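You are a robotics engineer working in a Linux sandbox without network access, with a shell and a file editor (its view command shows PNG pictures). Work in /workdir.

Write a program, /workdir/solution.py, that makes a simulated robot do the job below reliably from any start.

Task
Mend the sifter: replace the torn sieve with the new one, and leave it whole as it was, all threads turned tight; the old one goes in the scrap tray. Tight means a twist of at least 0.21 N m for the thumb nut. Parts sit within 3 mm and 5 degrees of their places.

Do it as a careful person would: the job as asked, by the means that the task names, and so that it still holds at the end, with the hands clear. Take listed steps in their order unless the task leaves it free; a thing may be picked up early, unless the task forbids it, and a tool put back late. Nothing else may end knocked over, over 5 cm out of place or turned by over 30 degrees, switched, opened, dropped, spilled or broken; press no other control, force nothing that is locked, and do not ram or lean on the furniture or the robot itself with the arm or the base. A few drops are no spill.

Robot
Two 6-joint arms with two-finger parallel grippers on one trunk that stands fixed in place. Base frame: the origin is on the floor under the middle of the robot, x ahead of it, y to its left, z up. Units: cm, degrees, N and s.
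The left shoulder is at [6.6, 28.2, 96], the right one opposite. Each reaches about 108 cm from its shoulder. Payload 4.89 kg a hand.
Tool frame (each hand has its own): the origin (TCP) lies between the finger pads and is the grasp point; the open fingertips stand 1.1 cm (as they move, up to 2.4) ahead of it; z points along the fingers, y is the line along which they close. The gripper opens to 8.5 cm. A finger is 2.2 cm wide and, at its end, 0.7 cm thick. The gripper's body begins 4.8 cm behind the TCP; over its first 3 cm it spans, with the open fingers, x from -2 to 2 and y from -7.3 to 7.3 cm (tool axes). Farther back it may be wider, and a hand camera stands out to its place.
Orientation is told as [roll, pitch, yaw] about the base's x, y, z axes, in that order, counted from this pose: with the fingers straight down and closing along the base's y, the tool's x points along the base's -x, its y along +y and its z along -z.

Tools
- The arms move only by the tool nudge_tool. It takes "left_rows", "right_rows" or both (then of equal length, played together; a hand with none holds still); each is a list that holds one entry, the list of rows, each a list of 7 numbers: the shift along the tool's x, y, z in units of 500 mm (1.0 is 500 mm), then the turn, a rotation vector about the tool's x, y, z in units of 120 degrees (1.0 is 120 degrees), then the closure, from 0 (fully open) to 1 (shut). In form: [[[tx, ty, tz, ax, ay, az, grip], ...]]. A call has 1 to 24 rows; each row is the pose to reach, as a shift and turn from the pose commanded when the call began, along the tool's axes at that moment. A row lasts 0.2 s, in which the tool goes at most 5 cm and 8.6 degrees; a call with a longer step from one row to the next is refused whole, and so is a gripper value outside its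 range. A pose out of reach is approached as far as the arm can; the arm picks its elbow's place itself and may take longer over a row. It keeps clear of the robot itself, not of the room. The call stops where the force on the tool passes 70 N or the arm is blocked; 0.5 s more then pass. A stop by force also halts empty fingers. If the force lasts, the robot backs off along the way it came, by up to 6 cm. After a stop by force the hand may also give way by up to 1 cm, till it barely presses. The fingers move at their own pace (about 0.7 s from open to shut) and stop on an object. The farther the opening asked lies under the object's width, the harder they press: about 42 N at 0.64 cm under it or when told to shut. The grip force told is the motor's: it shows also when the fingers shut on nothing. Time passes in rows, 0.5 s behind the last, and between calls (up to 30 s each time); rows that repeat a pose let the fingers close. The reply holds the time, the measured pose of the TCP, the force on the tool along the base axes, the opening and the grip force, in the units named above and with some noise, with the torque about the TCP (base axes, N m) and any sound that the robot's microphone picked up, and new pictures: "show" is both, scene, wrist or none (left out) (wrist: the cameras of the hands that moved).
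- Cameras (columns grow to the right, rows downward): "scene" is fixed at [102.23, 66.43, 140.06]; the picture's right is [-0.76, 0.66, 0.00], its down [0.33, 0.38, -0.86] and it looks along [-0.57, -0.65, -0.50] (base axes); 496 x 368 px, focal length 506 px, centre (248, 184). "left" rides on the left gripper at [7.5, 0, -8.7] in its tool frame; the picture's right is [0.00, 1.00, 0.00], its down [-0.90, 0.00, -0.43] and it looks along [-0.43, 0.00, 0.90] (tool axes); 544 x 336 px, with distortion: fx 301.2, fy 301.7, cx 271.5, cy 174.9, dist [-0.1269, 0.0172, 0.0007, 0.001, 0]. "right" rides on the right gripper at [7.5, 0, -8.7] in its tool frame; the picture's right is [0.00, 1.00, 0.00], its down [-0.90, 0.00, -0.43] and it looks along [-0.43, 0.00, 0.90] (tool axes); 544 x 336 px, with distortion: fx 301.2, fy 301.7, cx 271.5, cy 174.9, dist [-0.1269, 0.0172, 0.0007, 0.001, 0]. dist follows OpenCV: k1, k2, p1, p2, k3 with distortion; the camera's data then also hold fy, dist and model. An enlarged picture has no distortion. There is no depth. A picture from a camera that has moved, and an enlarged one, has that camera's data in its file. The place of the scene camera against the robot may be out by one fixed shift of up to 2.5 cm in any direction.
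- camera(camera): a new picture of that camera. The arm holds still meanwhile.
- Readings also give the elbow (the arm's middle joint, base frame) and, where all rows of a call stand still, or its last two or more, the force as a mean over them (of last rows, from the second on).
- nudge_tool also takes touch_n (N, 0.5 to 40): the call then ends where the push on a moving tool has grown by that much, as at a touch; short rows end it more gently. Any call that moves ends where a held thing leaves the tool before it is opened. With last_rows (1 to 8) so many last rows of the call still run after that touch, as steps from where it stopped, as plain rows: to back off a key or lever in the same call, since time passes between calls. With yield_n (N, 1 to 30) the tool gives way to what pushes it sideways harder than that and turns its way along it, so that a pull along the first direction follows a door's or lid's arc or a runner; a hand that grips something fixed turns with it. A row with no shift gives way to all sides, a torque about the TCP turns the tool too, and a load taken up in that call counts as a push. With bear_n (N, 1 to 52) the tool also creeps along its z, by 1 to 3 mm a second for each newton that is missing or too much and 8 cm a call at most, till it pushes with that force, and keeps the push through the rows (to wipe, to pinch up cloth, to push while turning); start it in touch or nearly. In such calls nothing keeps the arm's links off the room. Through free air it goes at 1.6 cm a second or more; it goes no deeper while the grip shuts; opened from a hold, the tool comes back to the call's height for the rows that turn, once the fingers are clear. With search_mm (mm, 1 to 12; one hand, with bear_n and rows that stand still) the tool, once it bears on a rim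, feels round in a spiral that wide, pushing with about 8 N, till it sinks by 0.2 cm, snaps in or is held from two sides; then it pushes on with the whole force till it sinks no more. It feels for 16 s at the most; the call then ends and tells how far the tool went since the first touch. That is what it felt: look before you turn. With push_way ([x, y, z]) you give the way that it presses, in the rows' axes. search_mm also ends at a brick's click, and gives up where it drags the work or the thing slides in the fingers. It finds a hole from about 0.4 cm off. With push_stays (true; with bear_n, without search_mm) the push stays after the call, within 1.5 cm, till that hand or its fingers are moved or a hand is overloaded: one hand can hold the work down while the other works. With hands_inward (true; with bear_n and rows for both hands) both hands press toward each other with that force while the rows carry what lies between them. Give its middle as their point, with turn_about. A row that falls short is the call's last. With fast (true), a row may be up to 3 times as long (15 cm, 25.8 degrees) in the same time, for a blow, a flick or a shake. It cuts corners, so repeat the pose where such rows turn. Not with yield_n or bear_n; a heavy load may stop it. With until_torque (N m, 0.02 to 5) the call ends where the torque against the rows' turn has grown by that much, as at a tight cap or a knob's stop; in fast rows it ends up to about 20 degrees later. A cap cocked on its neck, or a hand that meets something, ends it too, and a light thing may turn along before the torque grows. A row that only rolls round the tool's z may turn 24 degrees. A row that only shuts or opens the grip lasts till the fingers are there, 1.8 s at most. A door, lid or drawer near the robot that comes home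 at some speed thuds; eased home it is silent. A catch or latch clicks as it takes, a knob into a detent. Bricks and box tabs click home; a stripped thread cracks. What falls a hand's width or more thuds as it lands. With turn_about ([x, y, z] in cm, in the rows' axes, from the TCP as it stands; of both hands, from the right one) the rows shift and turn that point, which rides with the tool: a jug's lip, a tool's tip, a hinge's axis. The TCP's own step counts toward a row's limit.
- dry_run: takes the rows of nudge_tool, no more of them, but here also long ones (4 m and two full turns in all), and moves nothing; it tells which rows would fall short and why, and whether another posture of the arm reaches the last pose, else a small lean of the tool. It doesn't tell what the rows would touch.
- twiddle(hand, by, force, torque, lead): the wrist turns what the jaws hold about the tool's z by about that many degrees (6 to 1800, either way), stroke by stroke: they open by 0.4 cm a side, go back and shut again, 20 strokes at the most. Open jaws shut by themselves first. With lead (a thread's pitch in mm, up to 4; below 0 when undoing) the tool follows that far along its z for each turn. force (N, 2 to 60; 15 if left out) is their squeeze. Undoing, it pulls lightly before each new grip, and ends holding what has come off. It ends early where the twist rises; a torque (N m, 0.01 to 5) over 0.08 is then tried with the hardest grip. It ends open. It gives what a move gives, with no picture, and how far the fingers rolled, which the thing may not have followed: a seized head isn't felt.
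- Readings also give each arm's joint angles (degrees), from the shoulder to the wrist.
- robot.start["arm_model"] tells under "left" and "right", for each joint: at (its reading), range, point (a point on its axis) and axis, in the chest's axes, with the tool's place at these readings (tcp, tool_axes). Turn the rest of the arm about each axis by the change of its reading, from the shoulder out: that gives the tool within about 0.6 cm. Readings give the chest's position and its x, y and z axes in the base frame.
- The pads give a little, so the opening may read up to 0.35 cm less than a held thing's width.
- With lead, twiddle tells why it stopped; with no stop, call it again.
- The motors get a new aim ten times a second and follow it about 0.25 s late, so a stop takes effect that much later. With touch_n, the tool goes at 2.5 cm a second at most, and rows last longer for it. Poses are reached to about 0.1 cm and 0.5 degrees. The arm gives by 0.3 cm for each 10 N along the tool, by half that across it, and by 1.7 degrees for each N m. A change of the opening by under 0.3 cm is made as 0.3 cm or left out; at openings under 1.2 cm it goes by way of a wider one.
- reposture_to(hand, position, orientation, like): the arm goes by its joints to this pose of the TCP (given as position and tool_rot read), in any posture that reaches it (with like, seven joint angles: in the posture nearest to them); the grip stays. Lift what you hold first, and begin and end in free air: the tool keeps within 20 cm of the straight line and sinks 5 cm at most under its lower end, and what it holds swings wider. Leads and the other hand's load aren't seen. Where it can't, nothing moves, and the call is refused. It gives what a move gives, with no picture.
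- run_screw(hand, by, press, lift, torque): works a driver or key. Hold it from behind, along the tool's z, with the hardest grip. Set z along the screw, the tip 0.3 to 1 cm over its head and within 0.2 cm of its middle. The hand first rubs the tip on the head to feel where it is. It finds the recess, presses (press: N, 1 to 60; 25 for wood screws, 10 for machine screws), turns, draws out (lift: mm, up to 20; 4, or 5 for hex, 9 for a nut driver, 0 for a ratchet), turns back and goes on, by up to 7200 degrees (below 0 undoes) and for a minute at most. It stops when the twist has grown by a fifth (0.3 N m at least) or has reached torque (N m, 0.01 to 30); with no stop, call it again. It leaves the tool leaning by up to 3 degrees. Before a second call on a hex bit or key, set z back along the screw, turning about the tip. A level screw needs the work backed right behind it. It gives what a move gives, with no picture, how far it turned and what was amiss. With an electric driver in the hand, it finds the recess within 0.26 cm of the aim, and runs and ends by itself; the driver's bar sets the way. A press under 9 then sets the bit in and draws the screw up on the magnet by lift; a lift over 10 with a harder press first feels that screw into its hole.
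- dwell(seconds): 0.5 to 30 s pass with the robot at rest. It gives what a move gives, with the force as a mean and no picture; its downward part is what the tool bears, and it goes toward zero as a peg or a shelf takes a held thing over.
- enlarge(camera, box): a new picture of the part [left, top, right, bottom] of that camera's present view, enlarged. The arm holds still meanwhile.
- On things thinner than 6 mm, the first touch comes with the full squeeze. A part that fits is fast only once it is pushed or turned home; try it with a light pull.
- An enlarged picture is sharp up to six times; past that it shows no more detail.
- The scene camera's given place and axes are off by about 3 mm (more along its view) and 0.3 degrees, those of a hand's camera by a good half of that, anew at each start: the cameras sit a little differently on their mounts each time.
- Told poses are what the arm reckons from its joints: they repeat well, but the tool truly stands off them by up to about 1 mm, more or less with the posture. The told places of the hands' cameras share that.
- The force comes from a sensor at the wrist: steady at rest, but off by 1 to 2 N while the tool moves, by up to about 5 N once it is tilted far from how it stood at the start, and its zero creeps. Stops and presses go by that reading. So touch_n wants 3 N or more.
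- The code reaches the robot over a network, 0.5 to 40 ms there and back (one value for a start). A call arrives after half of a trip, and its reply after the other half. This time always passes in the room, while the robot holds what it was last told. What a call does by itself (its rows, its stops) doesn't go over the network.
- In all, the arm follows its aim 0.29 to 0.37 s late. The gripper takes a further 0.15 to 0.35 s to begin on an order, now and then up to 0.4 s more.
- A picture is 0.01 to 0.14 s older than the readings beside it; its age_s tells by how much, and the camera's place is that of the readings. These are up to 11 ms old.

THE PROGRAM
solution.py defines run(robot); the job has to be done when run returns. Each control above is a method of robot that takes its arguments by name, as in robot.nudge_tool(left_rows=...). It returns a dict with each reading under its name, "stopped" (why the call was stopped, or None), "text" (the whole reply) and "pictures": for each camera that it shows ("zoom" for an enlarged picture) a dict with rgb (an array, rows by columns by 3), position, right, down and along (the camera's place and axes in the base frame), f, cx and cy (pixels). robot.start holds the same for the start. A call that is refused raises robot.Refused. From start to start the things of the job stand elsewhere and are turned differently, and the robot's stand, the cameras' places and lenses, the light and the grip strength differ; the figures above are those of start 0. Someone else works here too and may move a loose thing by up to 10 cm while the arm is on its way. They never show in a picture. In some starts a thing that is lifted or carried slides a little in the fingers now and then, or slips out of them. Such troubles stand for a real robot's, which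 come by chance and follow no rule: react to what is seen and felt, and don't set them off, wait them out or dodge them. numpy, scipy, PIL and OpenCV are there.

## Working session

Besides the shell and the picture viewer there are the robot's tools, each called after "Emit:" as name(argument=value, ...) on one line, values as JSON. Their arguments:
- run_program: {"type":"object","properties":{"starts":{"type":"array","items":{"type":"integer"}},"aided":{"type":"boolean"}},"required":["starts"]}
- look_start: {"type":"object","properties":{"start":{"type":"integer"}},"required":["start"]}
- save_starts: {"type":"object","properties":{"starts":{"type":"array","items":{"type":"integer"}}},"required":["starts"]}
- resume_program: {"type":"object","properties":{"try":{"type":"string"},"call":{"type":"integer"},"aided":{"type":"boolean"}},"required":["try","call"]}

Start 0 reads:
time: 0.0
left_position: [47.14, 30.37, 120.55]
left_tool_rot: [0.0, -0.2, -0.1]
left_contact_force: [0.0, 0.0, 0.0]
left_ft_torque: [0.0, 0.0, 0.0]
left_grip_width: 8.53
left_grip_force: 0.1
left_joint angles: [-2.5, -10.9, 0.0, 90.6, 79.9, 90.0, -2.6]
left_elbow: [-2.01, 40.91, 137.71]
right_position: [47.25, -4.68, 113.67]
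right_tool_rot: [0.0, 0.0, -0.1]
right_contact_force: [0.0, 0.0, 0.0]
right_ft_torque: [0.0, 0.0, 0.0]
right_grip_width: 8.53
right_grip_force: 0.0
right_joint angles: [28.2, 6.5, 0.0, 84.0, 90.5, 90.0, 28.3]
right_elbow: [9.91, -39.1, 138.18]
chest position: [0.01, -0.01, 95.99]
chest axes: [[1.0, -0.0002, 0.0], [0.0002, 1.0, 0.0], [0.0, 0.0, 1.0]]
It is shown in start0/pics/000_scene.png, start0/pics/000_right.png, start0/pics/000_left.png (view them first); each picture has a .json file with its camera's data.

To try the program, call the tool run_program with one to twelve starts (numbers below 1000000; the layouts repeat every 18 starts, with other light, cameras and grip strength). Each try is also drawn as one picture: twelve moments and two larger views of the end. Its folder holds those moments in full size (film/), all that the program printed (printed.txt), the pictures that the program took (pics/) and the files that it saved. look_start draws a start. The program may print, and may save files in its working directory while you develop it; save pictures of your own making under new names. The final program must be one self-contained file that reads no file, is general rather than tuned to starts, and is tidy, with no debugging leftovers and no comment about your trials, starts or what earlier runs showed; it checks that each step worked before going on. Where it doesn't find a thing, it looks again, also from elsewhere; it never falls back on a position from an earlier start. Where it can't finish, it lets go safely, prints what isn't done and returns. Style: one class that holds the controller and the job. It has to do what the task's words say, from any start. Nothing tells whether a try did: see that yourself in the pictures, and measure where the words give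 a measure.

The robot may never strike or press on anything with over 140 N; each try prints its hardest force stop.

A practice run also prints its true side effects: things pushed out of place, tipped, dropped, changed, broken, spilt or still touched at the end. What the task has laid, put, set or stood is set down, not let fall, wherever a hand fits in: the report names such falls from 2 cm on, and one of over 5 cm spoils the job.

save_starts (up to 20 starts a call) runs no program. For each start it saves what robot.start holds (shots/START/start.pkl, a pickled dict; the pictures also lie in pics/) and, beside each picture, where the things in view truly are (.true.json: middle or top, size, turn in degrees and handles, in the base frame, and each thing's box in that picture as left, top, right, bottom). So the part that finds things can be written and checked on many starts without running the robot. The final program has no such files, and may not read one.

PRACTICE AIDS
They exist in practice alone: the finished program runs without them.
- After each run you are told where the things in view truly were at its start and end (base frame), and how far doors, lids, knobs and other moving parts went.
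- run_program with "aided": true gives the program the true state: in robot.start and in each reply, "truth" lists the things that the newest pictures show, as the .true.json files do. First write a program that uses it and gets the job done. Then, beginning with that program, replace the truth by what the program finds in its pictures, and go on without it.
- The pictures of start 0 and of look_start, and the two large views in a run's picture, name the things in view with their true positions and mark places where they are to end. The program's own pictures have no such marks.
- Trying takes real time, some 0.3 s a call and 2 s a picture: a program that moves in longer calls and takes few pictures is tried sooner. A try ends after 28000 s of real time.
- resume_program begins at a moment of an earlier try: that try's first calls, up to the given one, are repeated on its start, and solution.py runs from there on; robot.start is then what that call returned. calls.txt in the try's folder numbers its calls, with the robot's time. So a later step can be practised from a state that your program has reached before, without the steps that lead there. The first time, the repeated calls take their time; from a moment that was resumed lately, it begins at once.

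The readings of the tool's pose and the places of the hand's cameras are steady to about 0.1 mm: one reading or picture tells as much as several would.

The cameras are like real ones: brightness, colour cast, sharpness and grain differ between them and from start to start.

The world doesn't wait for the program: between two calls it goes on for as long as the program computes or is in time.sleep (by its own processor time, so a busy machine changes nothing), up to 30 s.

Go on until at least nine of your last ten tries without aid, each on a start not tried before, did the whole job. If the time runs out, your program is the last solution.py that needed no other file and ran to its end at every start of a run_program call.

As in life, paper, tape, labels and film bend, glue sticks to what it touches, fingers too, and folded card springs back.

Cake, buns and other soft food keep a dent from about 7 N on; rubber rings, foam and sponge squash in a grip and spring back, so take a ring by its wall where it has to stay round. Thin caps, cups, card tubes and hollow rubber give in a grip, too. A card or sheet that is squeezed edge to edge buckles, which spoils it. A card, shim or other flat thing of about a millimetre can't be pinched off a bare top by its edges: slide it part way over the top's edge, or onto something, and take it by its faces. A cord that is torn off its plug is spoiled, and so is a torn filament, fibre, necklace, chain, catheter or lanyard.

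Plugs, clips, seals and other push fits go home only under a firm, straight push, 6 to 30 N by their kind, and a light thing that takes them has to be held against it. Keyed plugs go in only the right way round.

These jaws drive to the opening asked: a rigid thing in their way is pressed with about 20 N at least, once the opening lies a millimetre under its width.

```bash
cd /workdir; ls -laR . | head -60; cat start0/pics/*.json; nproc; free -g; python3 -V
```

```text
.:
total 16
drwxr-xr-x  4 agent agent 4096 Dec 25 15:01 .
drwxr-xr-x 22 root  root  4096 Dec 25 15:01 ..
drwxr-xr-x  2 agent agent 4096 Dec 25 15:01 pics
drwxr-xr-x  3 agent agent 4096 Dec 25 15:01 start0

./pics:
total 8
drwxr-xr-x 2 agent agent 4096 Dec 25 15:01 .
drwxr-xr-x 4 agent agent 4096 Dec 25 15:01 ..

./start0:
total 12
drwxr-xr-x 3 agent agent 4096 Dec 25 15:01 .
drwxr-xr-x 4 agent agent 4096 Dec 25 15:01 ..
drwxr-xr-x 2 agent agent 4096 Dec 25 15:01 pics

./start0/pics:
total 800
drwxr-xr-x 2 agent agent   4096 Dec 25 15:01 .
drwxr-xr-x 3 agent agent   4096 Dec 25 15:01 ..
-rw-r--r-- 1 agent agent    271 Jan  1  1970 000_left.json
-rw-r--r-- 1 agent agent 255103 Jan  1  1970 000_left.png
-rw-r--r-- 1 agent agent    270 Jan  1  1970 000_right.json
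-rw-r--r-- 1 agent agent 284407 Jan  1  1970 000_right.png
-rw-r--r-- 1 agent agent    197 Jan  1  1970 000_scene.json
-rw-r--r-- 1 agent agent 250458 Jan  1  1970 000_scene.png
{"position": [39.63, 30.46, 129.26], "right": [0.0006, 1.0, -0.0014], "down": [0.9015, 0.0002, 0.4326], "along": [0.4326, -0.0015, -0.9015], "f": 301.2, "cx": 271.5, "cy": 174.9, "fy": 301.7, "dist": [-0.1269, 0.0172, 0.0007, 0.001, 0], "model": "radial", "age_s": 0.019}{"position": [39.82, -4.72, 122.52], "right": [0.0005, 1.0, -0.0017], "down": [0.9027, 0.0004, 0.4304], "along": [0.4304, -0.0018, -0.9027], "f": 301.2, "cx": 271.5, "cy": 174.9, "fy": 301.7, "dist": [-0.1269, 0.0172, 0.0007, 0.001, 0], "model": "radial", "age_s": 0.02}{"position": [102.23, 66.43, 140.06], "right": [-0.7552, 0.6555, 0.0], "down": [0.3303, 0.3806, -0.8638], "along": [-0.5662, -0.6523, -0.5039], "f": 505.5, "cx": 248.0, "cy": 184.0, "age_s": 0.033}2
               total        used        free      shared  buff/cache   available
Mem:               3           0           3           0           0           3
Swap:              0           0           0
Python 3.13.15
```

View /workdir/start0/pics/000_scene.png

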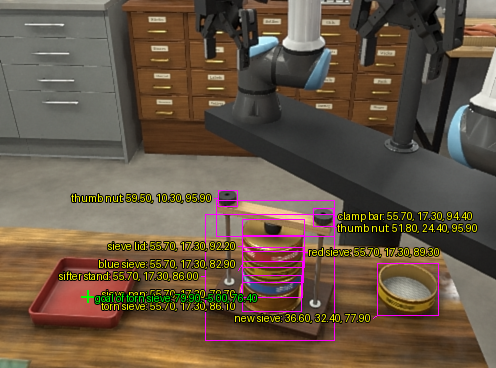

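View /workdir/start0/pics/000_right.png

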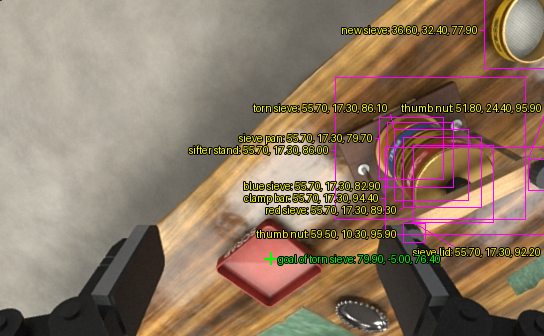

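View /workdir/start0/pics/000_left.png

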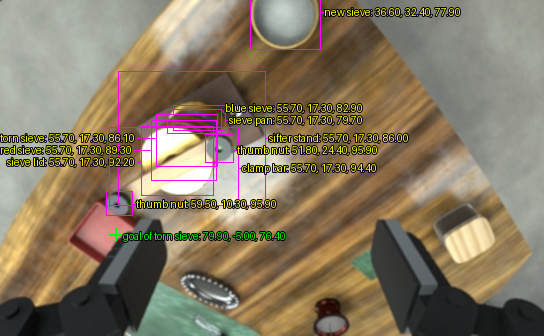

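Emit:
save_starts(starts=[0,1,2,3,4,5,6,7,8,9,10,11,12,13,14,15,16,17])

```text
shots/0: start.pkl, pics/000_scene.true.json, pics/000_right.true.json, pics/000_left.true.json
shots/1: start.pkl, pics/000_scene.true.json, pics/000_right.true.json, pics/000_left.true.json
shots/2: start.pkl, pics/000_scene.true.json, pics/000_right.true.json, pics/000_left.true.json
shots/3: start.pkl, pics/000_scene.true.json, pics/000_right.true.json, pics/000_left.true.json
shots/4: start.pkl, pics/000_scene.true.json, pics/000_right.true.json, pics/000_left.true.json
shots/5: start.pkl, pics/000_scene.true.json, pics/000_right.true.json, pics/000_left.true.json
shots/6: start.pkl, pics/000_scene.true.json, pics/000_right.true.json, pics/000_left.true.json
shots/7: start.pkl, pics/000_scene.true.json, pics/000_right.true.json, pics/000_left.true.json
shots/8: start.pkl, pics/000_scene.true.json, pics/000_right.true.json, pics/000_left.true.json
shots/9: start.pkl, pics/000_scene.true.json, pics/000_right.true.json, pics/000_left.true.json
shots/10: start.pkl, pics/000_scene.true.json, pics/000_right.true.json, pics/000_left.true.json
shots/11: start.pkl, pics/000_scene.true.json, pics/000_right.true.json, pics/000_left.true.json
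shots/12: start.pkl, pics/000_scene.true.json, pics/000_right.true.json, pics/000_left.true.json
shots/13: start.pkl, pics/000_scene.true.json, pics/000_right.true.json, pics/000_left.true.json
shots/14: start.pkl, pics/000_scene.true.json, pics/000_right.true.json, pics/000_left.true.json
shots/15: start.pkl, pics/000_scene.true.json, pics/000_right.true.json, pics/000_left.true.json
shots/16: start.pkl, pics/000_scene.true.json, pics/000_right.true.json, pics/000_left.true.json
shots/17: start.pkl, pics/000_scene.true.json, pics/000_right.true.json, pics/000_left.true.json
```

```bash
cd /workdir; ls -R shots/0; cat shots/0/pics/000_scene.true.json; echo; cat shots/0/pics/000_left.true.json; echo; python3 -c "
import pickle
s=pickle.load(open('shots/0/start.pkl','rb'))
for k,v in s.items():
    if k=='pictures':
        for c,p in v.items():
            print(c,{a:(b.shape if a=='rgb' else b) for a,b in p.items()})
    else: print(k,repr(v))
"; pip list 2>/dev/null
```

```text
shots/0:
pics
start.pkl

shots/0/pics:
000_left.json
000_left.png
000_left.true.json
000_right.json
000_right.png
000_right.true.json
000_scene.json
000_scene.png
000_scene.true.json
{"time_s": 0.0, "things": [{"name": "sifter stand", "centre": [55.7, 17.3, 86.0], "size": [20.0, 13.0, 20.0], "yaw": -62.0, "tilt": 0, "foot_top_z": [76.0, 96.0], "box": [205, 214, 334, 340]}, {"name": "sieve pan", "centre": [55.7, 17.3, 79.7], "size": [10.0, 10.0, 3.9], "yaw": -62.0, "tilt": 0, "foot_top_z": [77.8, 81.7], "box": [242, 275, 301, 311]}, {"name": "blue sieve", "centre": [55.7, 17.3, 82.9], "size": [10.0, 10.0, 3.9], "yaw": -62.0, "tilt": 0, "foot_top_z": [81.0, 84.9], "box": [242, 261, 302, 297]}, {"name": "new sieve", "centre": [36.6, 32.4, 77.9], "size": [10.0, 10.0, 3.9], "yaw": -114.0, "tilt": 0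, "foot_top_z": [76.0, 79.9], "box": [377, 263, 438, 315]}, {"name": "red sieve", "centre": [55.7, 17.3, 89.3], "size": [10.0, 10.0, 3.9], "yaw": -62.0, "tilt": 0, "foot_top_z": [87.4, 91.3], "box": [242, 235, 304, 267]}, {"name": "sieve lid", "centre": [55.7, 17.3, 92.2], "size": [10.1, 10.1, 3.0], "yaw": -62.0, "tilt": 0, "foot_top_z": [90.7, 93.7], "box": [242, 219, 304, 251]}, {"name": "clamp bar", "centre": [55.7, 17.3, 94.4], "size": [19.0, 2.6, 1.4], "yaw": -62.0, "tilt": 0, "foot_top_z": [93.7, 95.1], "box": [216, 200, 334, 236]}, {"name": "thumb nut", "centre": [51.8, 24.4, 95.9], "size": [3.0, 3.0, 1.6], "yaw": -62.0, "tilt": 0, "foot_top_z": [95.1, 96.7], "box": [313, 208, 333, 226]}, {"name": "thumb nut", "centre": [59.5, 10.3, 95.9], "size": [3.0, 3.0, 1.6], "yaw": -62.0, "tilt": 0, "foot_top_z": [95.1, 96.7], "box": [218, 190, 237, 206]}, {"name": "torn sieve", "centre": [55.7, 17.3, 86.1], "size": [10.0, 10.0, 3.9], "yaw": -62.0, "tilt": 0, "foot_top_z": [84.2, 88.1], "box": [242, 247, 303, 282]}, {"name": "scrap tray", "top": [79.9, -5.0, 76.4], "size": [14.0, 14.0], "yaw": -45.0}]}
{"time_s": 0.0, "things": [{"name": "sifter stand", "centre": [55.7, 17.3, 86.0], "size": [20.0, 13.0, 20.0], "yaw": -62.0, "tilt": 0, "foot_top_z": [76.0, 96.0], "box": [118, 71, 265, 205]}, {"name": "sieve pan", "centre": [55.7, 17.3, 79.7], "size": [10.0, 10.0, 3.9], "yaw": -62.0, "tilt": 0, "foot_top_z": [77.8, 81.7], "box": [173, 105, 225, 130]}, {"name": "blue sieve", "centre": [55.7, 17.3, 82.9], "size": [10.0, 10.0, 3.9], "yaw": -62.0, "tilt": 0, "foot_top_z": [81.0, 84.9], "box": [167, 109, 221, 133]}, {"name": "new sieve", "centre": [36.6, 32.4, 77.9], "size": [10.0, 10.0, 3.9], "yaw": -114.0, "tilt": 0, "foot_top_z": [76.0, 79.9], "box": [250, -22, 320, 49]}, {"name":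 "red sieve", "centre": [55.7, 17.3, 89.3], "size": [10.0, 10.0, 3.9], "yaw": -62.0, "tilt": 0, "foot_top_z": [87.4, 91.3], "box": [151, 120, 216, 180]}, {"name": "sieve lid", "centre": [55.7, 17.3, 92.2], "size": [10.1, 10.1, 3.0], "yaw": -62.0, "tilt": 0, "foot_top_z": [90.7, 93.7], "box": [141, 126, 213, 195]}, {"name": "clamp bar", "centre": [55.7, 17.3, 94.4], "size": [19.0, 2.6, 1.4], "yaw": -62.0, "tilt": 0, "foot_top_z": [93.7, 95.1], "box": [109, 127, 238, 205]}, {"name": "thumb nut", "centre": [51.8, 24.4, 95.9], "size": [3.0, 3.0, 1.6], "yaw": -62.0, "tilt": 0, "foot_top_z": [95.1, 96.7], "box": [205, 134, 233, 162]}, {"name": "thumb nut", "centre": [59.5, 10.3, 95.9], "size": [3.0, 3.0, 1.6], "yaw": -62.0, "tilt": 0, "foot_top_z": [95.1, 96.7], "box": [106, 191, 132, 215]}, {"name": "torn sieve", "centre": [55.7, 17.3, 86.1], "size": [10.0, 10.0, 3.9], "yaw": -62.0, "tilt": 0, "foot_top_z": [84.2, 88.1], "box": [156, 114, 217, 166]}, {"name": "scrap tray", "top": [79.9, -5.0, 76.4], "size": [14.0, 14.0], "yaw": -45.0}]}
stopped None
text 'time: 0.0\nleft_position: [47.14, 30.37, 120.55]\nleft_tool_rot: [0.0, -0.2, -0.1]\nleft_contact_force: [0.0, 0.0, 0.0]\nleft_ft_torque: [0.0, 0.0, 0.0]\nleft_grip_width: 8.53\nleft_grip_force: 0.1\nleft_joint angles: [-2.5, -10.9, 0.0, 90.6, 79.9, 90.0, -2.6]\nleft_elbow: [-2.01, 40.91, 137.71]\nright_position: [47.25, -4.68, 113.67]\nright_tool_rot: [0.0, 0.0, -0.1]\nright_contact_force: [0.0, 0.0, 0.0]\nright_ft_torque: [0.0, 0.0, 0.0]\nright_grip_width: 8.53\nright_grip_force: 0.0\nright_joint angles: [28.2, 6.5, 0.0, 84.0, 90.5, 90.0, 28.3]\nright_elbow: [9.91, -39.1, 138.18]\nchest position: [0.01, -0.01, 95.99]\nchest axes: [[1.0, -0.0002, 0.0], [0.0002, 1.0, 0.0], [0.0, 0.0, 1.0]]'
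time 0.0
left_position [47.14, 30.37, 120.55]
left_tool_rot [0.0, -0.2, -0.1]
left_contact_force [0.0, 0.0, 0.0]
left_ft_torque [0.0, 0.0, 0.0]
left_grip_width 8.53
left_grip_force 0.1
left_joint angles [-2.5, -10.9, 0.0, 90.6, 79.9, 90.0, -2.6]
left_elbow [-2.01, 40.91, 137.71]
right_position [47.25, -4.68, 113.67]
right_tool_rot [0.0, 0.0, -0.1]
right_contact_force [0.0, 0.0, 0.0]
right_ft_torque [0.0, 0.0, 0.0]
right_grip_width 8.53
right_grip_force 0.0
right_joint angles [28.2, 6.5, 0.0, 84.0, 90.5, 90.0, 28.3]
right_elbow [9.91, -39.1, 138.18]
chest position [0.01, -0.01, 95.99]
chest axes [[1.0, -0.0002, 0.0], [0.0002, 1.0, 0.0], [0.0, 0.0, 1.0]]
scene {'position': array([102.23,  66.43, 140.06]), 'right': array([-0.7552,  0.6555,  0.    ]), 'down': array([ 0.3303,  0.3806, -0.8638]), 'along': array([-0.5662, -0.6523, -0.5039]), 'f': 505.5, 'cx': 248.0, 'cy': 184.0, 'age_s': 0.033, 'rgb': (368, 496, 3)}
right {'position': array([ 39.82,  -4.72, 122.52]), 'right': array([ 5.0e-04,  1.0e+00, -1.7e-03]), 'down': array([9.027e-01, 4.000e-04, 4.304e-01]), 'along': array([ 0.4304, -0.0018, -0.9027]), 'f': 301.2, 'cx': 271.5, 'cy': 174.9, 'fy': 301.7, 'dist': array([-0.1269,  0.0172,  0.0007,  0.001 ,  0.    ]), 'model': 'radial', 'age_s': 0.02, 'rgb': (336, 544, 3)}
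left {'position': array([ 39.63,  30.46, 129.26]), 'right': array([ 6.0e-04,  1.0e+00, -1.4e-03]), 'down': array([9.015e-01, 2.000e-04, 4.326e-01]), 'along': array([ 0.4326, -0.0015, -0.9015]), 'f': 301.2, 'cx': 271.5, 'cy': 174.9, 'fy': 301.7, 'dist': array([-0.1269,  0.0172,  0.0007,  0.001 ,  0.    ]), 'model': 'radial', 'age_s': 0.019, 'rgb': (336, 544, 3)}
arm_model {'left': {'at': [-2.54, -10.94, 0.0, 90.63, 79.86, 89.97, -2.59], 'range': [[-170.0, 170.0], [-95.0, 112.0], [0.0, 0.0], [2.0, 164.0], [-66.0, 273.0], [-170.0, 170.0], [-175.0, 175.0]], 'point': [[6.0, 42.0, 0.0], [6.61, 28.21, 0.0], [6.61, 28.21, 0.0], [-2.03, 40.94, 41.73], [36.5, 42.66, 48.74], [37.07, 29.97, 48.74], [47.09, 30.41, 38.77]], 'axis': [[0.0, 0.0, -1.0], [-0.0444, 0.999, 0.0], [0.0, 0.0, 0.0], [-0.0444, 0.999, 0.0], [0.0444, -0.999, 0.0], [0.999, 0.0444, 0.0028], [-0.0029, 0.0005, 1.0]], 'slides': [False, False, False, False, False, False, False], 'tcp': [47.13, 30.4, 24.57], 'tool_axes': [[-1.0, 0.0008, -0.0029], [0.0008, 1.0, -0.0005], [0.0029, -0.0005, -1.0]]}, 'right': {'at': [28.24, 6.5, 0.0, 84.0, 90.5, 90.05, 28.28], 'range': [[-170.0, 170.0], [-95.0, 112.0], [0.0, 0.0], [2.0, 164.0], [-66.0, 273.0], [-170.0, 170.0], [-175.0, 175.0]], 'point': [[6.0, -42.0, 0.0], [-0.53, -29.84, 0.0], [-0.53, -29.84, 0.0], [9.91, -39.11, 42.23], [44.44, -20.56, 41.89], [38.43, -9.37, 41.89], [47.24, -4.65, 31.89]], 'axis': [[0.0, 0.0, 1.0], [-0.4732, 0.881, 0.0], [0.0, 0.0, 0.0], [-0.4732, 0.881, 0.0], [0.4732, -0.881, 0.0], [-0.881, -0.4732, -0.0001], [0.0004, -0.0007, -1.0]], 'slides': [False, False, False, False, False, False, False], 'tcp': [47.25, -4.66, 17.68], 'tool_axes': [[-1.0, 0.0007, -0.0004], [0.0007, 1.0, -0.0007], [0.0004, -0.0007, -1.0]]}}
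```

```bash
cd /workdir; cat > summ.py <<'E'
import pickle,json,glob,sys
import numpy as np
for i in [int(a) for a in sys.argv[1:]] or range(18):
    s=pickle.load(open(f'shots/{i}/start.pkl','rb'))
    T={}
    for c in ['scene','left','right']:
        for t in json.load(open(f'shots/{i}/pics/000_{c}.true.json'))['things']:
            T[(t['name'],tuple(t.get('centre',t.get('top'))))]=t
    print('==',i,s['left_position'],s['left_tool_rot'],s['right_position'],s['right_tool_rot'],s['chest position'],np.round(s['pictures']['scene']['position']))
    for k,t in sorted(T.items(),key=lambda a:(a[0][1][2])):
        print('   ',t['name'],t.get('centre',t.get('top')),t['size'],t['yaw'],t.get('foot_top_z'))
E
python3 summ.py
python3 -c "
from PIL import Image
for n,rg in enumerate([range(0,6),range(6,12),range(12,18)]):
    W=Image.new('RGB',(496+544*2,368*3))
    for h in range(2):
        W=Image.new('RGB',(496+544*2,368*3))
        for j,i in enumerate(list(rg)[h*3:h*3+3]):
            W.paste(Image.open(f'shots/{i}/pics/000_scene.png'),(0,368*j))
            W.paste(Image.open(f'shots/{i}/pics/000_left.png'),(496,368*j))
            W.paste(Image.open(f'shots/{i}/pics/000_right.png'),(496+544,368*j))
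        W.save(f'pics/m{n*2+h}.png')
"
```

```text
== 0 [47.14, 30.37, 120.55] [0.0, -0.2, -0.1] [47.25, -4.68, 113.67] [0.0, 0.0, -0.1] [0.01, -0.01, 95.99] [102.  66. 140.]
    scrap tray [79.9, -5.0, 76.4] [14.0, 14.0] -45.0 None
    new sieve [36.6, 32.4, 77.9] [10.0, 10.0, 3.9] -114.0 [76.0, 79.9]
    sieve pan [55.7, 17.3, 79.7] [10.0, 10.0, 3.9] -62.0 [77.8, 81.7]
    blue sieve [55.7, 17.3, 82.9] [10.0, 10.0, 3.9] -62.0 [81.0, 84.9]
    sifter stand [55.7, 17.3, 86.0] [20.0, 13.0, 20.0] -62.0 [76.0, 96.0]
    torn sieve [55.7, 17.3, 86.1] [10.0, 10.0, 3.9] -62.0 [84.2, 88.1]
    red sieve [55.7, 17.3, 89.3] [10.0, 10.0, 3.9] -62.0 [87.4, 91.3]
    sieve lid [55.7, 17.3, 92.2] [10.1, 10.1, 3.0] -62.0 [90.7, 93.7]
    clamp bar [55.7, 17.3, 94.4] [19.0, 2.6, 1.4] -62.0 [93.7, 95.1]
    thumb nut [51.8, 24.4, 95.9] [3.0, 3.0, 1.6] -62.0 [95.1, 96.7]
    thumb nut [59.5, 10.3, 95.9] [3.0, 3.0, 1.6] -62.0 [95.1, 96.7]
== 1 [62.76, 36.02, 114.31] [0.0, 0.0, 0.0] [53.49, -16.82, 114.02] [0.0, -0.1, 0.0] [-0.0, 0.01, 96.01] [ 90. -62. 146.]
    scrap tray [94.0, -12.0, 76.4] [14.0, 14.0] -45.0 None
    new sieve [60.6, 24.7, 77.9] [10.0, 10.0, 3.9] 167.0 [76.0, 79.9]
    sieve pan [83.1, 21.3, 79.7] [10.0, 10.0, 3.9] -122.0 [77.8, 81.7]
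    blue sieve [83.1, 21.3, 82.9] [10.0, 10.0, 3.9] -122.0 [81.0, 84.9]
    sifter stand [83.1, 21.3, 86.0] [20.0, 13.0, 20.0] -122.0 [76.0, 96.0]
    torn sieve [83.1, 21.3, 86.1] [10.0, 10.0, 3.9] -122.0 [84.2, 88.1]
    red sieve [83.1, 21.3, 89.3] [10.0, 10.0, 3.9] -122.0 [87.4, 91.3]
    sieve lid [83.1, 21.3, 92.2] [10.1, 10.1, 3.0] -122.0 [90.7, 93.7]
    clamp bar [83.1, 21.3, 94.4] [19.0, 2.6, 1.4] -122.0 [93.7, 95.1]
    thumb nut [87.4, 28.1, 95.9] [3.0, 3.0, 1.6] -122.0 [95.1, 96.7]
    thumb nut [78.8, 14.6, 95.9] [3.0, 3.0, 1.6] -122.0 [95.1, 96.7]
== 2 [43.94, 34.84, 119.7] [0.0, 0.0, 0.0] [37.81, -8.76, 122.27] [-0.1, 0.0, -0.1] [-0.02, 0.01, 96.0] [131.  12. 149.]
    scrap tray [87.0, -5.0, 76.4] [14.0, 14.0] -45.0 None
    new sieve [50.2, 37.3, 77.9] [10.0, 10.0, 3.9] 60.0 [76.0, 79.9]
    sieve pan [66.5, 19.6, 79.7] [10.0, 10.0, 3.9] -53.0 [77.8, 81.7]
    blue sieve [66.5, 19.6, 82.9] [10.0, 10.0, 3.9] -53.0 [81.0, 84.9]
    sifter stand [66.5, 19.6, 86.0] [20.0, 13.0, 20.0] -53.0 [76.0, 96.0]
    torn sieve [66.5, 19.6, 86.1] [10.0, 10.0, 3.9] -53.0 [84.2, 88.1]
    red sieve [66.5, 19.6, 89.3] [10.0, 10.0, 3.9] -53.0 [87.4, 91.3]
    sieve lid [66.5, 19.6, 92.2] [10.1, 10.1, 3.0] -53.0 [90.7, 93.7]
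    clamp bar [66.5, 19.6, 94.4] [19.0, 2.6, 1.4] -53.0 [93.7, 95.1]
    thumb nut [61.7, 26.0, 95.9] [3.0, 3.0, 1.6] -53.0 [95.1, 96.7]
    thumb nut [71.4, 13.3, 95.9] [3.0, 3.0, 1.6] -53.0 [95.1, 96.7]
== 3 [46.64, 31.08, 120.03] [0.0, 0.0, 0.0] [52.49, -19.52, 118.49] [0.0, 0.0, 0.0] [-0.01, 0.0, 95.99] [ 44.  79. 141.]
    scrap tray [79.9, -5.0, 76.4] [14.0, 14.0] -45.0 None
    new sieve [68.1, 35.9, 77.9] [10.0, 10.0, 3.9] -71.0 [76.0, 79.9]
    sieve pan [56.5, 10.3, 79.7] [10.0, 10.0, 3.9] -14.0 [77.8, 81.7]
    blue sieve [56.5, 10.3, 82.9] [10.0, 10.0, 3.9] -14.0 [81.0, 84.9]
    sifter stand [56.5, 10.3, 86.0] [20.0, 13.0, 20.0] -14.0 [76.0, 96.0]
    torn sieve [56.5, 10.3, 86.1] [10.0, 10.0, 3.9] -14.0 [84.2, 88.1]
    red sieve [56.5, 10.3, 89.3] [10.0, 10.0, 3.9] -14.0 [87.4, 91.3]
    sieve lid [56.5, 10.3, 92.2] [10.1, 10.1, 3.0] -14.0 [90.7, 93.7]
    clamp bar [56.5, 10.3, 94.4] [19.0, 2.6, 1.4] -14.0 [93.7, 95.1]
    thumb nut [48.7, 12.2, 95.9] [3.0, 3.0, 1.6] -14.0 [95.1, 96.7]
    thumb nut [64.3, 8.4, 95.9] [3.0, 3.0, 1.6] -14.0 [95.1, 96.7]
== 4 [47.63, 29.62, 122.76] [0.0, 0.0, 0.0] [52.48, -19.71, 116.02] [0.0, -0.1, 0.0] [-0.0, 0.01, 96.0] [ 96. -68. 120.]
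    scrap tray [79.9, -12.0, 76.4] [14.0, 14.0] -45.0 None
    new sieve [40.4, 22.3, 77.9] [10.0, 10.0, 3.9] -3.0 [76.0, 79.9]
    sieve pan [61.1, 11.4, 79.7] [10.0, 10.0, 3.9] -112.0 [77.8, 81.7]
    blue sieve [61.1, 11.4, 82.9] [10.0, 10.0, 3.9] -112.0 [81.0, 84.9]
    sifter stand [61.1, 11.4, 86.0] [20.0, 13.0, 20.0] -112.0 [76.0, 96.0]
    torn sieve [61.1, 11.4, 86.1] [10.0, 10.0, 3.9] -112.0 [84.2, 88.1]
    red sieve [61.1, 11.4, 89.3] [10.0, 10.0, 3.9] -112.0 [87.4, 91.3]
    sieve lid [61.1, 11.4, 92.2] [10.1, 10.1, 3.0] -112.0 [90.7, 93.7]
    clamp bar [61.1, 11.4, 94.4] [19.0, 2.6, 1.4] -112.0 [93.7, 95.1]
    thumb nut [64.1, 18.8, 95.9] [3.0, 3.0, 1.6] -112.0 [95.1, 96.7]
    thumb nut [58.2, 3.9, 95.9] [3.0, 3.0, 1.6] -112.0 [95.1, 96.7]
== 5 [50.8, 23.65, 120.82] [0.0, 0.0, 0.0] [53.71, -15.93, 117.33] [0.0, 0.0, 0.0] [0.01, 0.02, 96.01] [114.  67. 114.]
    scrap tray [87.0, -5.0, 76.4] [14.0, 14.0] -45.0 None
    new sieve [49.8, 29.5, 77.9] [10.0, 10.0, 3.9] -17.0 [76.0, 79.9]
    sieve pan [65.0, 9.4, 79.7] [10.0, 10.0, 3.9] -31.0 [77.8, 81.7]
    blue sieve [65.0, 9.4, 82.9] [10.0, 10.0, 3.9] -31.0 [81.0, 84.9]
    sifter stand [65.0, 9.4, 86.0] [20.0, 13.0, 20.0] -31.0 [76.0, 96.0]
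    torn sieve [65.0, 9.4, 86.1] [10.0, 10.0, 3.9] -31.0 [84.2, 88.1]
    red sieve [65.0, 9.4, 89.3] [10.0, 10.0, 3.9] -31.0 [87.4, 91.3]
    sieve lid [65.0, 9.4, 92.2] [10.1, 10.1, 3.0] -31.0 [90.7, 93.7]
    clamp bar [65.0, 9.4, 94.4] [19.0, 2.6, 1.4] -31.0 [93.7, 95.1]
    thumb nut [58.1, 13.5, 95.9] [3.0, 3.0, 1.6] -31.0 [95.1, 96.7]
    thumb nut [71.9, 5.3, 95.9] [3.0, 3.0, 1.6] -31.0 [95.1, 96.7]
== 6 [49.8, 25.75, 114.96] [0.0, 0.0, 0.0] [53.26, -17.51, 116.05] [0.1, 0.0, -0.1] [-0.01, 0.01, 96.0] [161.  -7. 116.]
    scrap tray [101.1, -5.0, 76.4] [14.0, 14.0] -45.0 None
    new sieve [66.9, 40.7, 77.9] [10.0, 10.0, 3.9] -91.0 [76.0, 79.9]
    sieve pan [74.5, 17.3, 79.7] [10.0, 10.0, 3.9] -101.0 [77.8, 81.7]
    blue sieve [74.5, 17.3, 82.9] [10.0, 10.0, 3.9] -101.0 [81.0, 84.9]
    sifter stand [74.5, 17.3, 86.0] [20.0, 13.0, 20.0] -101.0 [76.0, 96.0]
    torn sieve [74.5, 17.3, 86.1] [10.0, 10.0, 3.9] -101.0 [84.2, 88.1]
    red sieve [74.5, 17.3, 89.3] [10.0, 10.0, 3.9] -101.0 [87.4, 91.3]
    sieve lid [74.5, 17.3, 92.2] [10.1, 10.1, 3.0] -101.0 [90.7, 93.7]
    clamp bar [74.5, 17.3, 94.4] [19.0, 2.6, 1.4] -101.0 [93.7, 95.1]
    thumb nut [76.0, 25.2, 95.9] [3.0, 3.0, 1.6] -101.0 [95.1, 96.7]
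    thumb nut [73.0, 9.5, 95.9] [3.0, 3.0, 1.6] -101.0 [95.1, 96.7]
== 7 [51.06, 23.14, 119.76] [0.0, 0.0, 0.0] [54.01, -14.94, 117.24] [0.0, 0.0, 0.2] [-0.01, 0.01, 96.02] [138.  43. 130.]
    scrap tray [101.1, -5.0, 76.4] [14.0, 14.0] -45.0 None
    new sieve [61.4, 25.7, 77.9] [10.0, 10.0, 3.9] -5.0 [76.0, 79.9]
    sieve pan [80.9, 12.7, 79.7] [10.0, 10.0, 3.9] -100.0 [77.8, 81.7]
    blue sieve [80.9, 12.7, 82.9] [10.0, 10.0, 3.9] -100.0 [81.0, 84.9]
    sifter stand [80.9, 12.7, 86.0] [20.0, 13.0, 20.0] -100.0 [76.0, 96.0]
    torn sieve [80.9, 12.7, 86.1] [10.0, 10.0, 3.9] -100.0 [84.2, 88.1]
    red sieve [80.9, 12.7, 89.3] [10.0, 10.0, 3.9] -100.0 [87.4, 91.3]
    sieve lid [80.9, 12.7, 92.2] [10.1, 10.1, 3.0] -100.0 [90.7, 93.7]
    clamp bar [80.9, 12.7, 94.4] [19.0, 2.6, 1.4] -100.0 [93.7, 95.1]
    thumb nut [82.3, 20.6, 95.9] [3.0, 3.0, 1.6] -100.0 [95.1, 96.7]
    thumb nut [79.5, 4.8, 95.9] [3.0, 3.0, 1.6] -100.0 [95.1, 96.7]
== 8 [59.06, 42.7, 114.89] [0.1, 0.0, -0.1] [46.85, -7.51, 118.5] [0.0, 0.0, 0.0] [0.01, 0.0, 95.99] [107. -50. 130.]
    scrap tray [79.9, -5.0, 76.4] [14.0, 14.0] -45.0 None
    new sieve [42.6, 26.3, 77.9] [10.0, 10.0, 3.9] -178.0 [76.0, 79.9]
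    sieve pan [64.7, 14.8, 79.7] [10.0, 10.0, 3.9] 3.0 [77.8, 81.7]
    blue sieve [64.7, 14.8, 82.9] [10.0, 10.0, 3.9] 3.0 [81.0, 84.9]
    sifter stand [64.7, 14.8, 86.0] [20.0, 13.0, 20.0] 3.0 [76.0, 96.0]
    torn sieve [64.7, 14.8, 86.1] [10.0, 10.0, 3.9] 3.0 [84.2, 88.1]
    red sieve [64.7, 14.8, 89.3] [10.0, 10.0, 3.9] 3.0 [87.4, 91.3]
    sieve lid [64.7, 14.8, 92.2] [10.1, 10.1, 3.0] 3.0 [90.7, 93.7]
    clamp bar [64.7, 14.8, 94.4] [19.0, 2.6, 1.4] 3.0 [93.7, 95.1]
    thumb nut [56.7, 14.3, 95.9] [3.0, 3.0, 1.6] 3.0 [95.1, 96.7]
    thumb nut [72.6, 15.2, 95.9] [3.0, 3.0, 1.6] 3.0 [95.1, 96.7]
== 9 [50.94, 35.37, 117.31] [0.0, 0.0, 0.0] [38.5, -4.89, 121.39] [0.0, 0.0, 0.0] [-0.02, 0.02, 96.0] [166. -27. 159.]
    scrap tray [94.0, -5.0, 76.4] [14.0, 14.0] -45.0 None
    new sieve [66.0, 31.1, 77.9] [10.0, 10.0, 3.9] 165.0 [76.0, 79.9]
    sieve pan [86.1, 20.0, 79.7] [10.0, 10.0, 3.9] -79.0 [77.8, 81.7]
    blue sieve [86.1, 20.0, 82.9] [10.0, 10.0, 3.9] -79.0 [81.0, 84.9]
    sifter stand [86.1, 20.0, 86.0] [20.0, 13.0, 20.0] -79.0 [76.0, 96.0]
    torn sieve [86.1, 20.0, 86.1] [10.0, 10.0, 3.9] -79.0 [84.2, 88.1]
    red sieve [86.1, 20.0, 89.3] [10.0, 10.0, 3.9] -79.0 [87.4, 91.3]
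    sieve lid [86.1, 20.0, 92.2] [10.1, 10.1, 3.0] -79.0 [90.7, 93.7]
    clamp bar [86.1, 20.0, 94.4] [19.0, 2.6, 1.4] -79.0 [93.7, 95.1]
    thumb nut [84.5, 27.9, 95.9] [3.0, 3.0, 1.6] -79.0 [95.1, 96.7]
    thumb nut [87.6, 12.2, 95.9] [3.0, 3.0, 1.6] -79.0 [95.1, 96.7]
== 10 [51.66, 34.08, 113.04] [0.0, 0.0, -0.1] [47.26, -3.51, 117.06] [0.0, 0.0, 0.0] [-0.0, 0.0, 95.99] [126. -50. 180.]
    scrap tray [83.4, -1.4, 76.4] [14.0, 14.0] -45.0 None
    new sieve [58.0, 35.9, 77.9] [10.0, 10.0, 3.9] -125.0 [76.0, 79.9]
    sieve pan [68.3, 19.0, 79.7] [10.0, 10.0, 3.9] -4.0 [77.8, 81.7]
    blue sieve [68.3, 19.0, 82.9] [10.0, 10.0, 3.9] -4.0 [81.0, 84.9]
    sifter stand [68.3, 19.0, 86.0] [20.0, 13.0, 20.0] -4.0 [76.0, 96.0]
    torn sieve [68.3, 19.0, 86.1] [10.0, 10.0, 3.9] -4.0 [84.2, 88.1]
    red sieve [68.3, 19.0, 89.3] [10.0, 10.0, 3.9] -4.0 [87.4, 91.3]
    sieve lid [68.3, 19.0, 92.2] [10.1, 10.1, 3.0] -4.0 [90.7, 93.7]
    clamp bar [68.3, 19.0, 94.4] [19.0, 2.6, 1.4] -4.0 [93.7, 95.1]
    thumb nut [60.3, 19.6, 95.9] [3.0, 3.0, 1.6] -4.0 [95.1, 96.7]
    thumb nut [76.3, 18.4, 95.9] [3.0, 3.0, 1.6] -4.0 [95.1, 96.7]
== 11 [45.15, 14.5, 119.58] [0.0, 0.0, 0.0] [57.8, -25.87, 118.31] [0.0, -0.1, 0.0] [0.0, 0.01, 95.99] [ 88. -88. 117.]
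    scrap tray [94.0, -19.1, 76.4] [14.0, 14.0] -45.0 None
    new sieve [55.2, 19.7, 77.9] [10.0, 10.0, 3.9] 25.0 [76.0, 79.9]
    sieve pan [76.6, -0.6, 79.7] [10.0, 10.0, 3.9] -30.0 [77.8, 81.7]
    blue sieve [76.6, -0.6, 82.9] [10.0, 10.0, 3.9] -30.0 [81.0, 84.9]
    sifter stand [76.6, -0.6, 86.0] [20.0, 13.0, 20.0] -30.0 [76.0, 96.0]
    torn sieve [76.6, -0.6, 86.1] [10.0, 10.0, 3.9] -30.0 [84.2, 88.1]
    red sieve [76.6, -0.6, 89.3] [10.0, 10.0, 3.9] -30.0 [87.4, 91.3]
    sieve lid [76.6, -0.6, 92.2] [10.1, 10.1, 3.0] -30.0 [90.7, 93.7]
    clamp bar [76.6, -0.6, 94.4] [19.0, 2.6, 1.4] -30.0 [93.7, 95.1]
    thumb nut [69.7, 3.4, 95.9] [3.0, 3.0, 1.6] -30.0 [95.1, 96.7]
    thumb nut [83.6, -4.7, 95.9] [3.0, 3.0, 1.6] -30.0 [95.1, 96.7]
== 12 [57.91, 38.75, 118.0] [0.0, -0.1, 0.0] [46.33, -10.1, 115.71] [-0.1, 0.0, 0.0] [-0.01, -0.0, 96.0] [150.  38. 118.]
    scrap tray [94.0, -12.0, 76.4] [14.0, 14.0] -45.0 None
    new sieve [63.8, 34.9, 77.9] [10.0, 10.0, 3.9] -14.0 [76.0, 79.9]
    sieve pan [75.9, 15.8, 79.7] [10.0, 10.0, 3.9] -59.0 [77.8, 81.7]
    blue sieve [75.9, 15.8, 82.9] [10.0, 10.0, 3.9] -59.0 [81.0, 84.9]
    sifter stand [75.9, 15.8, 86.0] [20.0, 13.0, 20.0] -59.0 [76.0, 96.0]
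    torn sieve [75.9, 15.8, 86.1] [10.0, 10.0, 3.9] -59.0 [84.2, 88.1]
    red sieve [75.9, 15.8, 89.3] [10.0, 10.0, 3.9] -59.0 [87.4, 91.3]
    sieve lid [75.9, 15.8, 92.2] [10.1, 10.1, 3.0] -59.0 [90.7, 93.7]
    clamp bar [75.9, 15.8, 94.4] [19.0, 2.6, 1.4] -59.0 [93.7, 95.1]
    thumb nut [71.7, 22.7, 95.9] [3.0, 3.0, 1.6] -59.0 [95.1, 96.7]
    thumb nut [80.0, 9.0, 95.9] [3.0, 3.0, 1.6] -59.0 [95.1, 96.7]
== 13 [43.55, 18.8, 122.97] [0.0, 0.0, 0.0] [50.69, -23.91, 117.1] [0.0, 0.0, 0.0] [-0.0, 0.02, 96.0] [138.   1. 144.]
    scrap tray [90.5, -15.6, 76.4] [14.0, 14.0] -45.0 None
    new sieve [54.5, 25.2, 77.9] [10.0, 10.0, 3.9] 78.0 [76.0, 79.9]
    sieve pan [69.8, -0.8, 79.7] [10.0, 10.0, 3.9] -80.0 [77.8, 81.7]
    blue sieve [69.8, -0.8, 82.9] [10.0, 10.0, 3.9] -80.0 [81.0, 84.9]
    sifter stand [69.8, -0.8, 86.0] [20.0, 13.0, 20.0] -80.0 [76.0, 96.0]
    torn sieve [69.8, -0.8, 86.1] [10.0, 10.0, 3.9] -80.0 [84.2, 88.1]
    red sieve [69.8, -0.8, 89.3] [10.0, 10.0, 3.9] -80.0 [87.4, 91.3]
    sieve lid [69.8, -0.8, 92.2] [10.1, 10.1, 3.0] -80.0 [90.7, 93.7]
    clamp bar [69.8, -0.8, 94.4] [19.0, 2.6, 1.4] -80.0 [93.7, 95.1]
    thumb nut [68.3, 7.0, 95.9] [3.0, 3.0, 1.6] -80.0 [95.1, 96.7]
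    thumb nut [71.2, -8.7, 95.9] [3.0, 3.0, 1.6] -80.0 [95.1, 96.7]
== 14 [47.58, 29.67, 119.37] [0.0, 0.0, 0.0] [46.28, -10.43, 118.52] [0.0, 0.0, -0.1] [-0.02, 0.0, 96.01] [ 29.  71. 127.]
    scrap tray [87.0, -12.0, 76.4] [14.0, 14.0] -45.0 None
    new sieve [63.2, 28.4, 77.9] [10.0, 10.0, 3.9] 38.0 [76.0, 79.9]
    sieve pan [77.5, 10.8, 79.7] [10.0, 10.0, 3.9] -86.0 [77.8, 81.7]
    blue sieve [77.5, 10.8, 82.9] [10.0, 10.0, 3.9] -86.0 [81.0, 84.9]
    sifter stand [77.5, 10.8, 86.0] [20.0, 13.0, 20.0] -86.0 [76.0, 96.0]
    torn sieve [77.5, 10.8, 86.1] [10.0, 10.0, 3.9] -86.0 [84.2, 88.1]
    red sieve [77.5, 10.8, 89.3] [10.0, 10.0, 3.9] -86.0 [87.4, 91.3]
    sieve lid [77.5, 10.8, 92.2] [10.1, 10.1, 3.0] -86.0 [90.7, 93.7]
    clamp bar [77.5, 10.8, 94.4] [19.0, 2.6, 1.4] -86.0 [93.7, 95.1]
    thumb nut [77.1, 18.8, 95.9] [3.0, 3.0, 1.6] -86.0 [95.1, 96.7]
    thumb nut [78.0, 2.8, 95.9] [3.0, 3.0, 1.6] -86.0 [95.1, 96.7]
== 15 [52.62, 19.27, 116.19] [0.0, 0.0, 0.0] [45.37, -13.91, 118.97] [0.0, -0.1, -0.1] [0.01, 0.0, 96.0] [ 10. -65. 121.]
    scrap tray [94.0, -12.0, 76.4] [14.0, 14.0] -45.0 None
    new sieve [57.8, 24.4, 77.9] [10.0, 10.0, 3.9] 155.0 [76.0, 79.9]
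    sieve pan [72.0, 5.2, 79.7] [10.0, 10.0, 3.9] -81.0 [77.8, 81.7]
    blue sieve [72.0, 5.2, 82.9] [10.0, 10.0, 3.9] -81.0 [81.0, 84.9]
    sifter stand [72.0, 5.2, 86.0] [20.0, 13.0, 20.0] -81.0 [76.0, 96.0]
    torn sieve [72.0, 5.2, 86.1] [10.0, 10.0, 3.9] -81.0 [84.2, 88.1]
    red sieve [72.0, 5.2, 89.3] [10.0, 10.0, 3.9] -81.0 [87.4, 91.3]
    sieve lid [72.0, 5.2, 92.2] [10.1, 10.1, 3.0] -81.0 [90.7, 93.7]
    clamp bar [72.0, 5.2, 94.4] [19.0, 2.6, 1.4] -81.0 [93.7, 95.1]
    thumb nut [70.7, 13.1, 95.9] [3.0, 3.0, 1.6] -81.0 [95.1, 96.7]
    thumb nut [73.3, -2.7, 95.9] [3.0, 3.0, 1.6] -81.0 [95.1, 96.7]
== 16 [48.75, 27.65, 119.89] [-0.1, 0.1, 0.0] [58.29, -23.35, 113.72] [0.0, 0.0, 0.0] [-0.01, 0.01, 96.01] [129.  34. 143.]
    scrap tray [83.4, -8.5, 76.4] [14.0, 14.0] -45.0 None
    new sieve [56.8, 32.6, 77.9] [10.0, 10.0, 3.9] -139.0 [76.0, 79.9]
    sieve pan [64.6, 2.9, 79.7] [10.0, 10.0, 3.9] -18.0 [77.8, 81.7]
    blue sieve [64.6, 2.9, 82.9] [10.0, 10.0, 3.9] -18.0 [81.0, 84.9]
    sifter stand [64.6, 2.9, 86.0] [20.0, 13.0, 20.0] -18.0 [76.0, 96.0]
    torn sieve [64.6, 2.9, 86.1] [10.0, 10.0, 3.9] -18.0 [84.2, 88.1]
    red sieve [64.6, 2.9, 89.3] [10.0, 10.0, 3.9] -18.0 [87.4, 91.3]
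    sieve lid [64.6, 2.9, 92.2] [10.1, 10.1, 3.0] -18.0 [90.7, 93.7]
    clamp bar [64.6, 2.9, 94.4] [19.0, 2.6, 1.4] -18.0 [93.7, 95.1]
    thumb nut [57.0, 5.3, 95.9] [3.0, 3.0, 1.6] -18.0 [95.1, 96.7]
    thumb nut [72.2, 0.5, 95.9] [3.0, 3.0, 1.6] -18.0 [95.1, 96.7]
== 17 [49.96, 25.44, 117.09] [0.0, 0.0, 0.1] [50.63, -23.99, 112.98] [0.0, 0.0, 0.0] [0.0, -0.01, 96.0] [153. -10. 124.]
    scrap tray [101.1, -12.0, 76.4] [14.0, 14.0] -45.0 None
    new sieve [82.7, 24.7, 77.9] [10.0, 10.0, 3.9] 7.0 [76.0, 79.9]
    sieve pan [79.7, 4.4, 79.7] [10.0, 10.0, 3.9] -51.0 [77.8, 81.7]
    blue sieve [79.7, 4.4, 82.9] [10.0, 10.0, 3.9] -51.0 [81.0, 84.9]
    sifter stand [79.7, 4.4, 86.0] [20.0, 13.0, 20.0] -51.0 [76.0, 96.0]
    torn sieve [79.7, 4.4, 86.1] [10.0, 10.0, 3.9] -51.0 [84.2, 88.1]
    red sieve [79.7, 4.4, 89.3] [10.0, 10.0, 3.9] -51.0 [87.4, 91.3]
    sieve lid [79.7, 4.4, 92.2] [10.1, 10.1, 3.0] -51.0 [90.7, 93.7]
    clamp bar [79.7, 4.4, 94.4] [19.0, 2.6, 1.4] -51.0 [93.7, 95.1]
    thumb nut [74.6, 10.6, 95.9] [3.0, 3.0, 1.6] -51.0 [95.1, 96.7]
    thumb nut [84.7, -1.8, 95.9] [3.0, 3.0, 1.6] -51.0 [95.1, 96.7]
```

View /workdir/pics/m0.png

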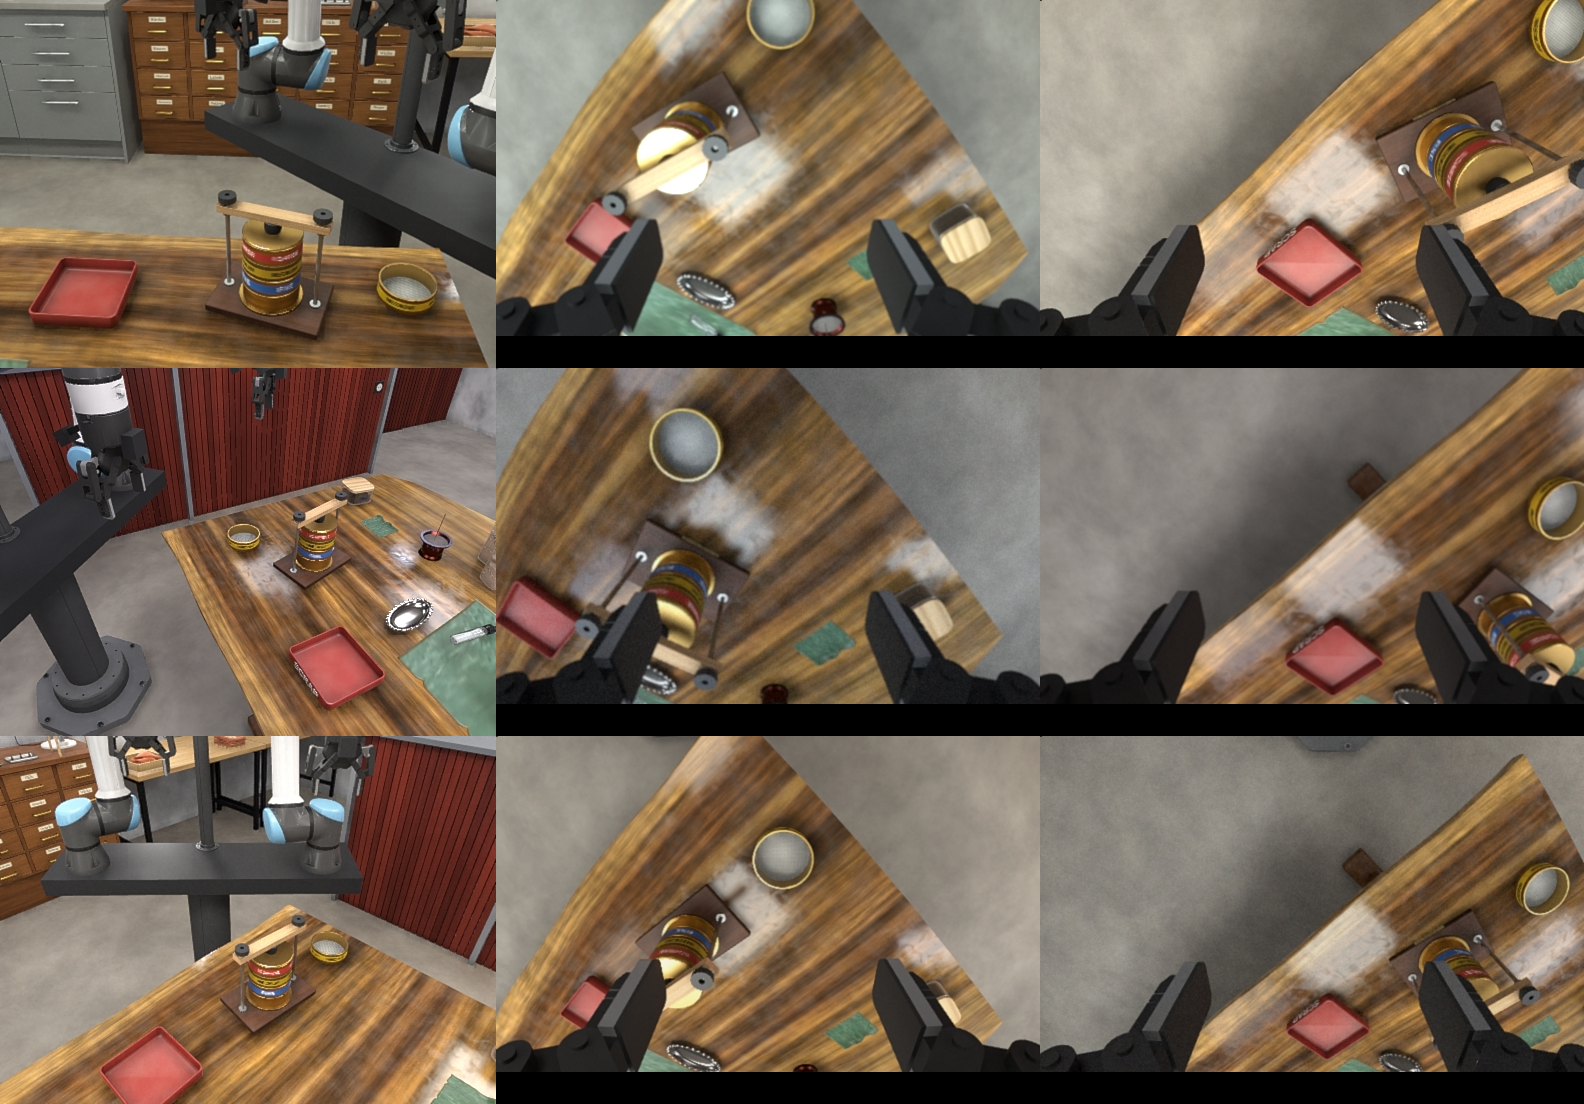

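```bash
cd /workdir; python3 -c "
from PIL import Image
for n in range(2):
    W=Image.new('RGB',(496*3,368*3))
    for j in range(9):
        i=n*9+j
        W.paste(Image.open(f'shots/{i}/pics/000_scene.png'),(496*(j%3),368*(j//3)))
    W.save(f'pics/s{n}.png')
for n in range(2):
    W=Image.new('RGB',(544*3,336*3))
    for j in range(9):
        i=n*9+j
        W.paste(Image.open(f'shots/{i}/pics/000_left.png'),(544*(j%3),336*(j//3)))
    W.save(f'pics/l{n}.png')
"
```

```text
(no output)
```

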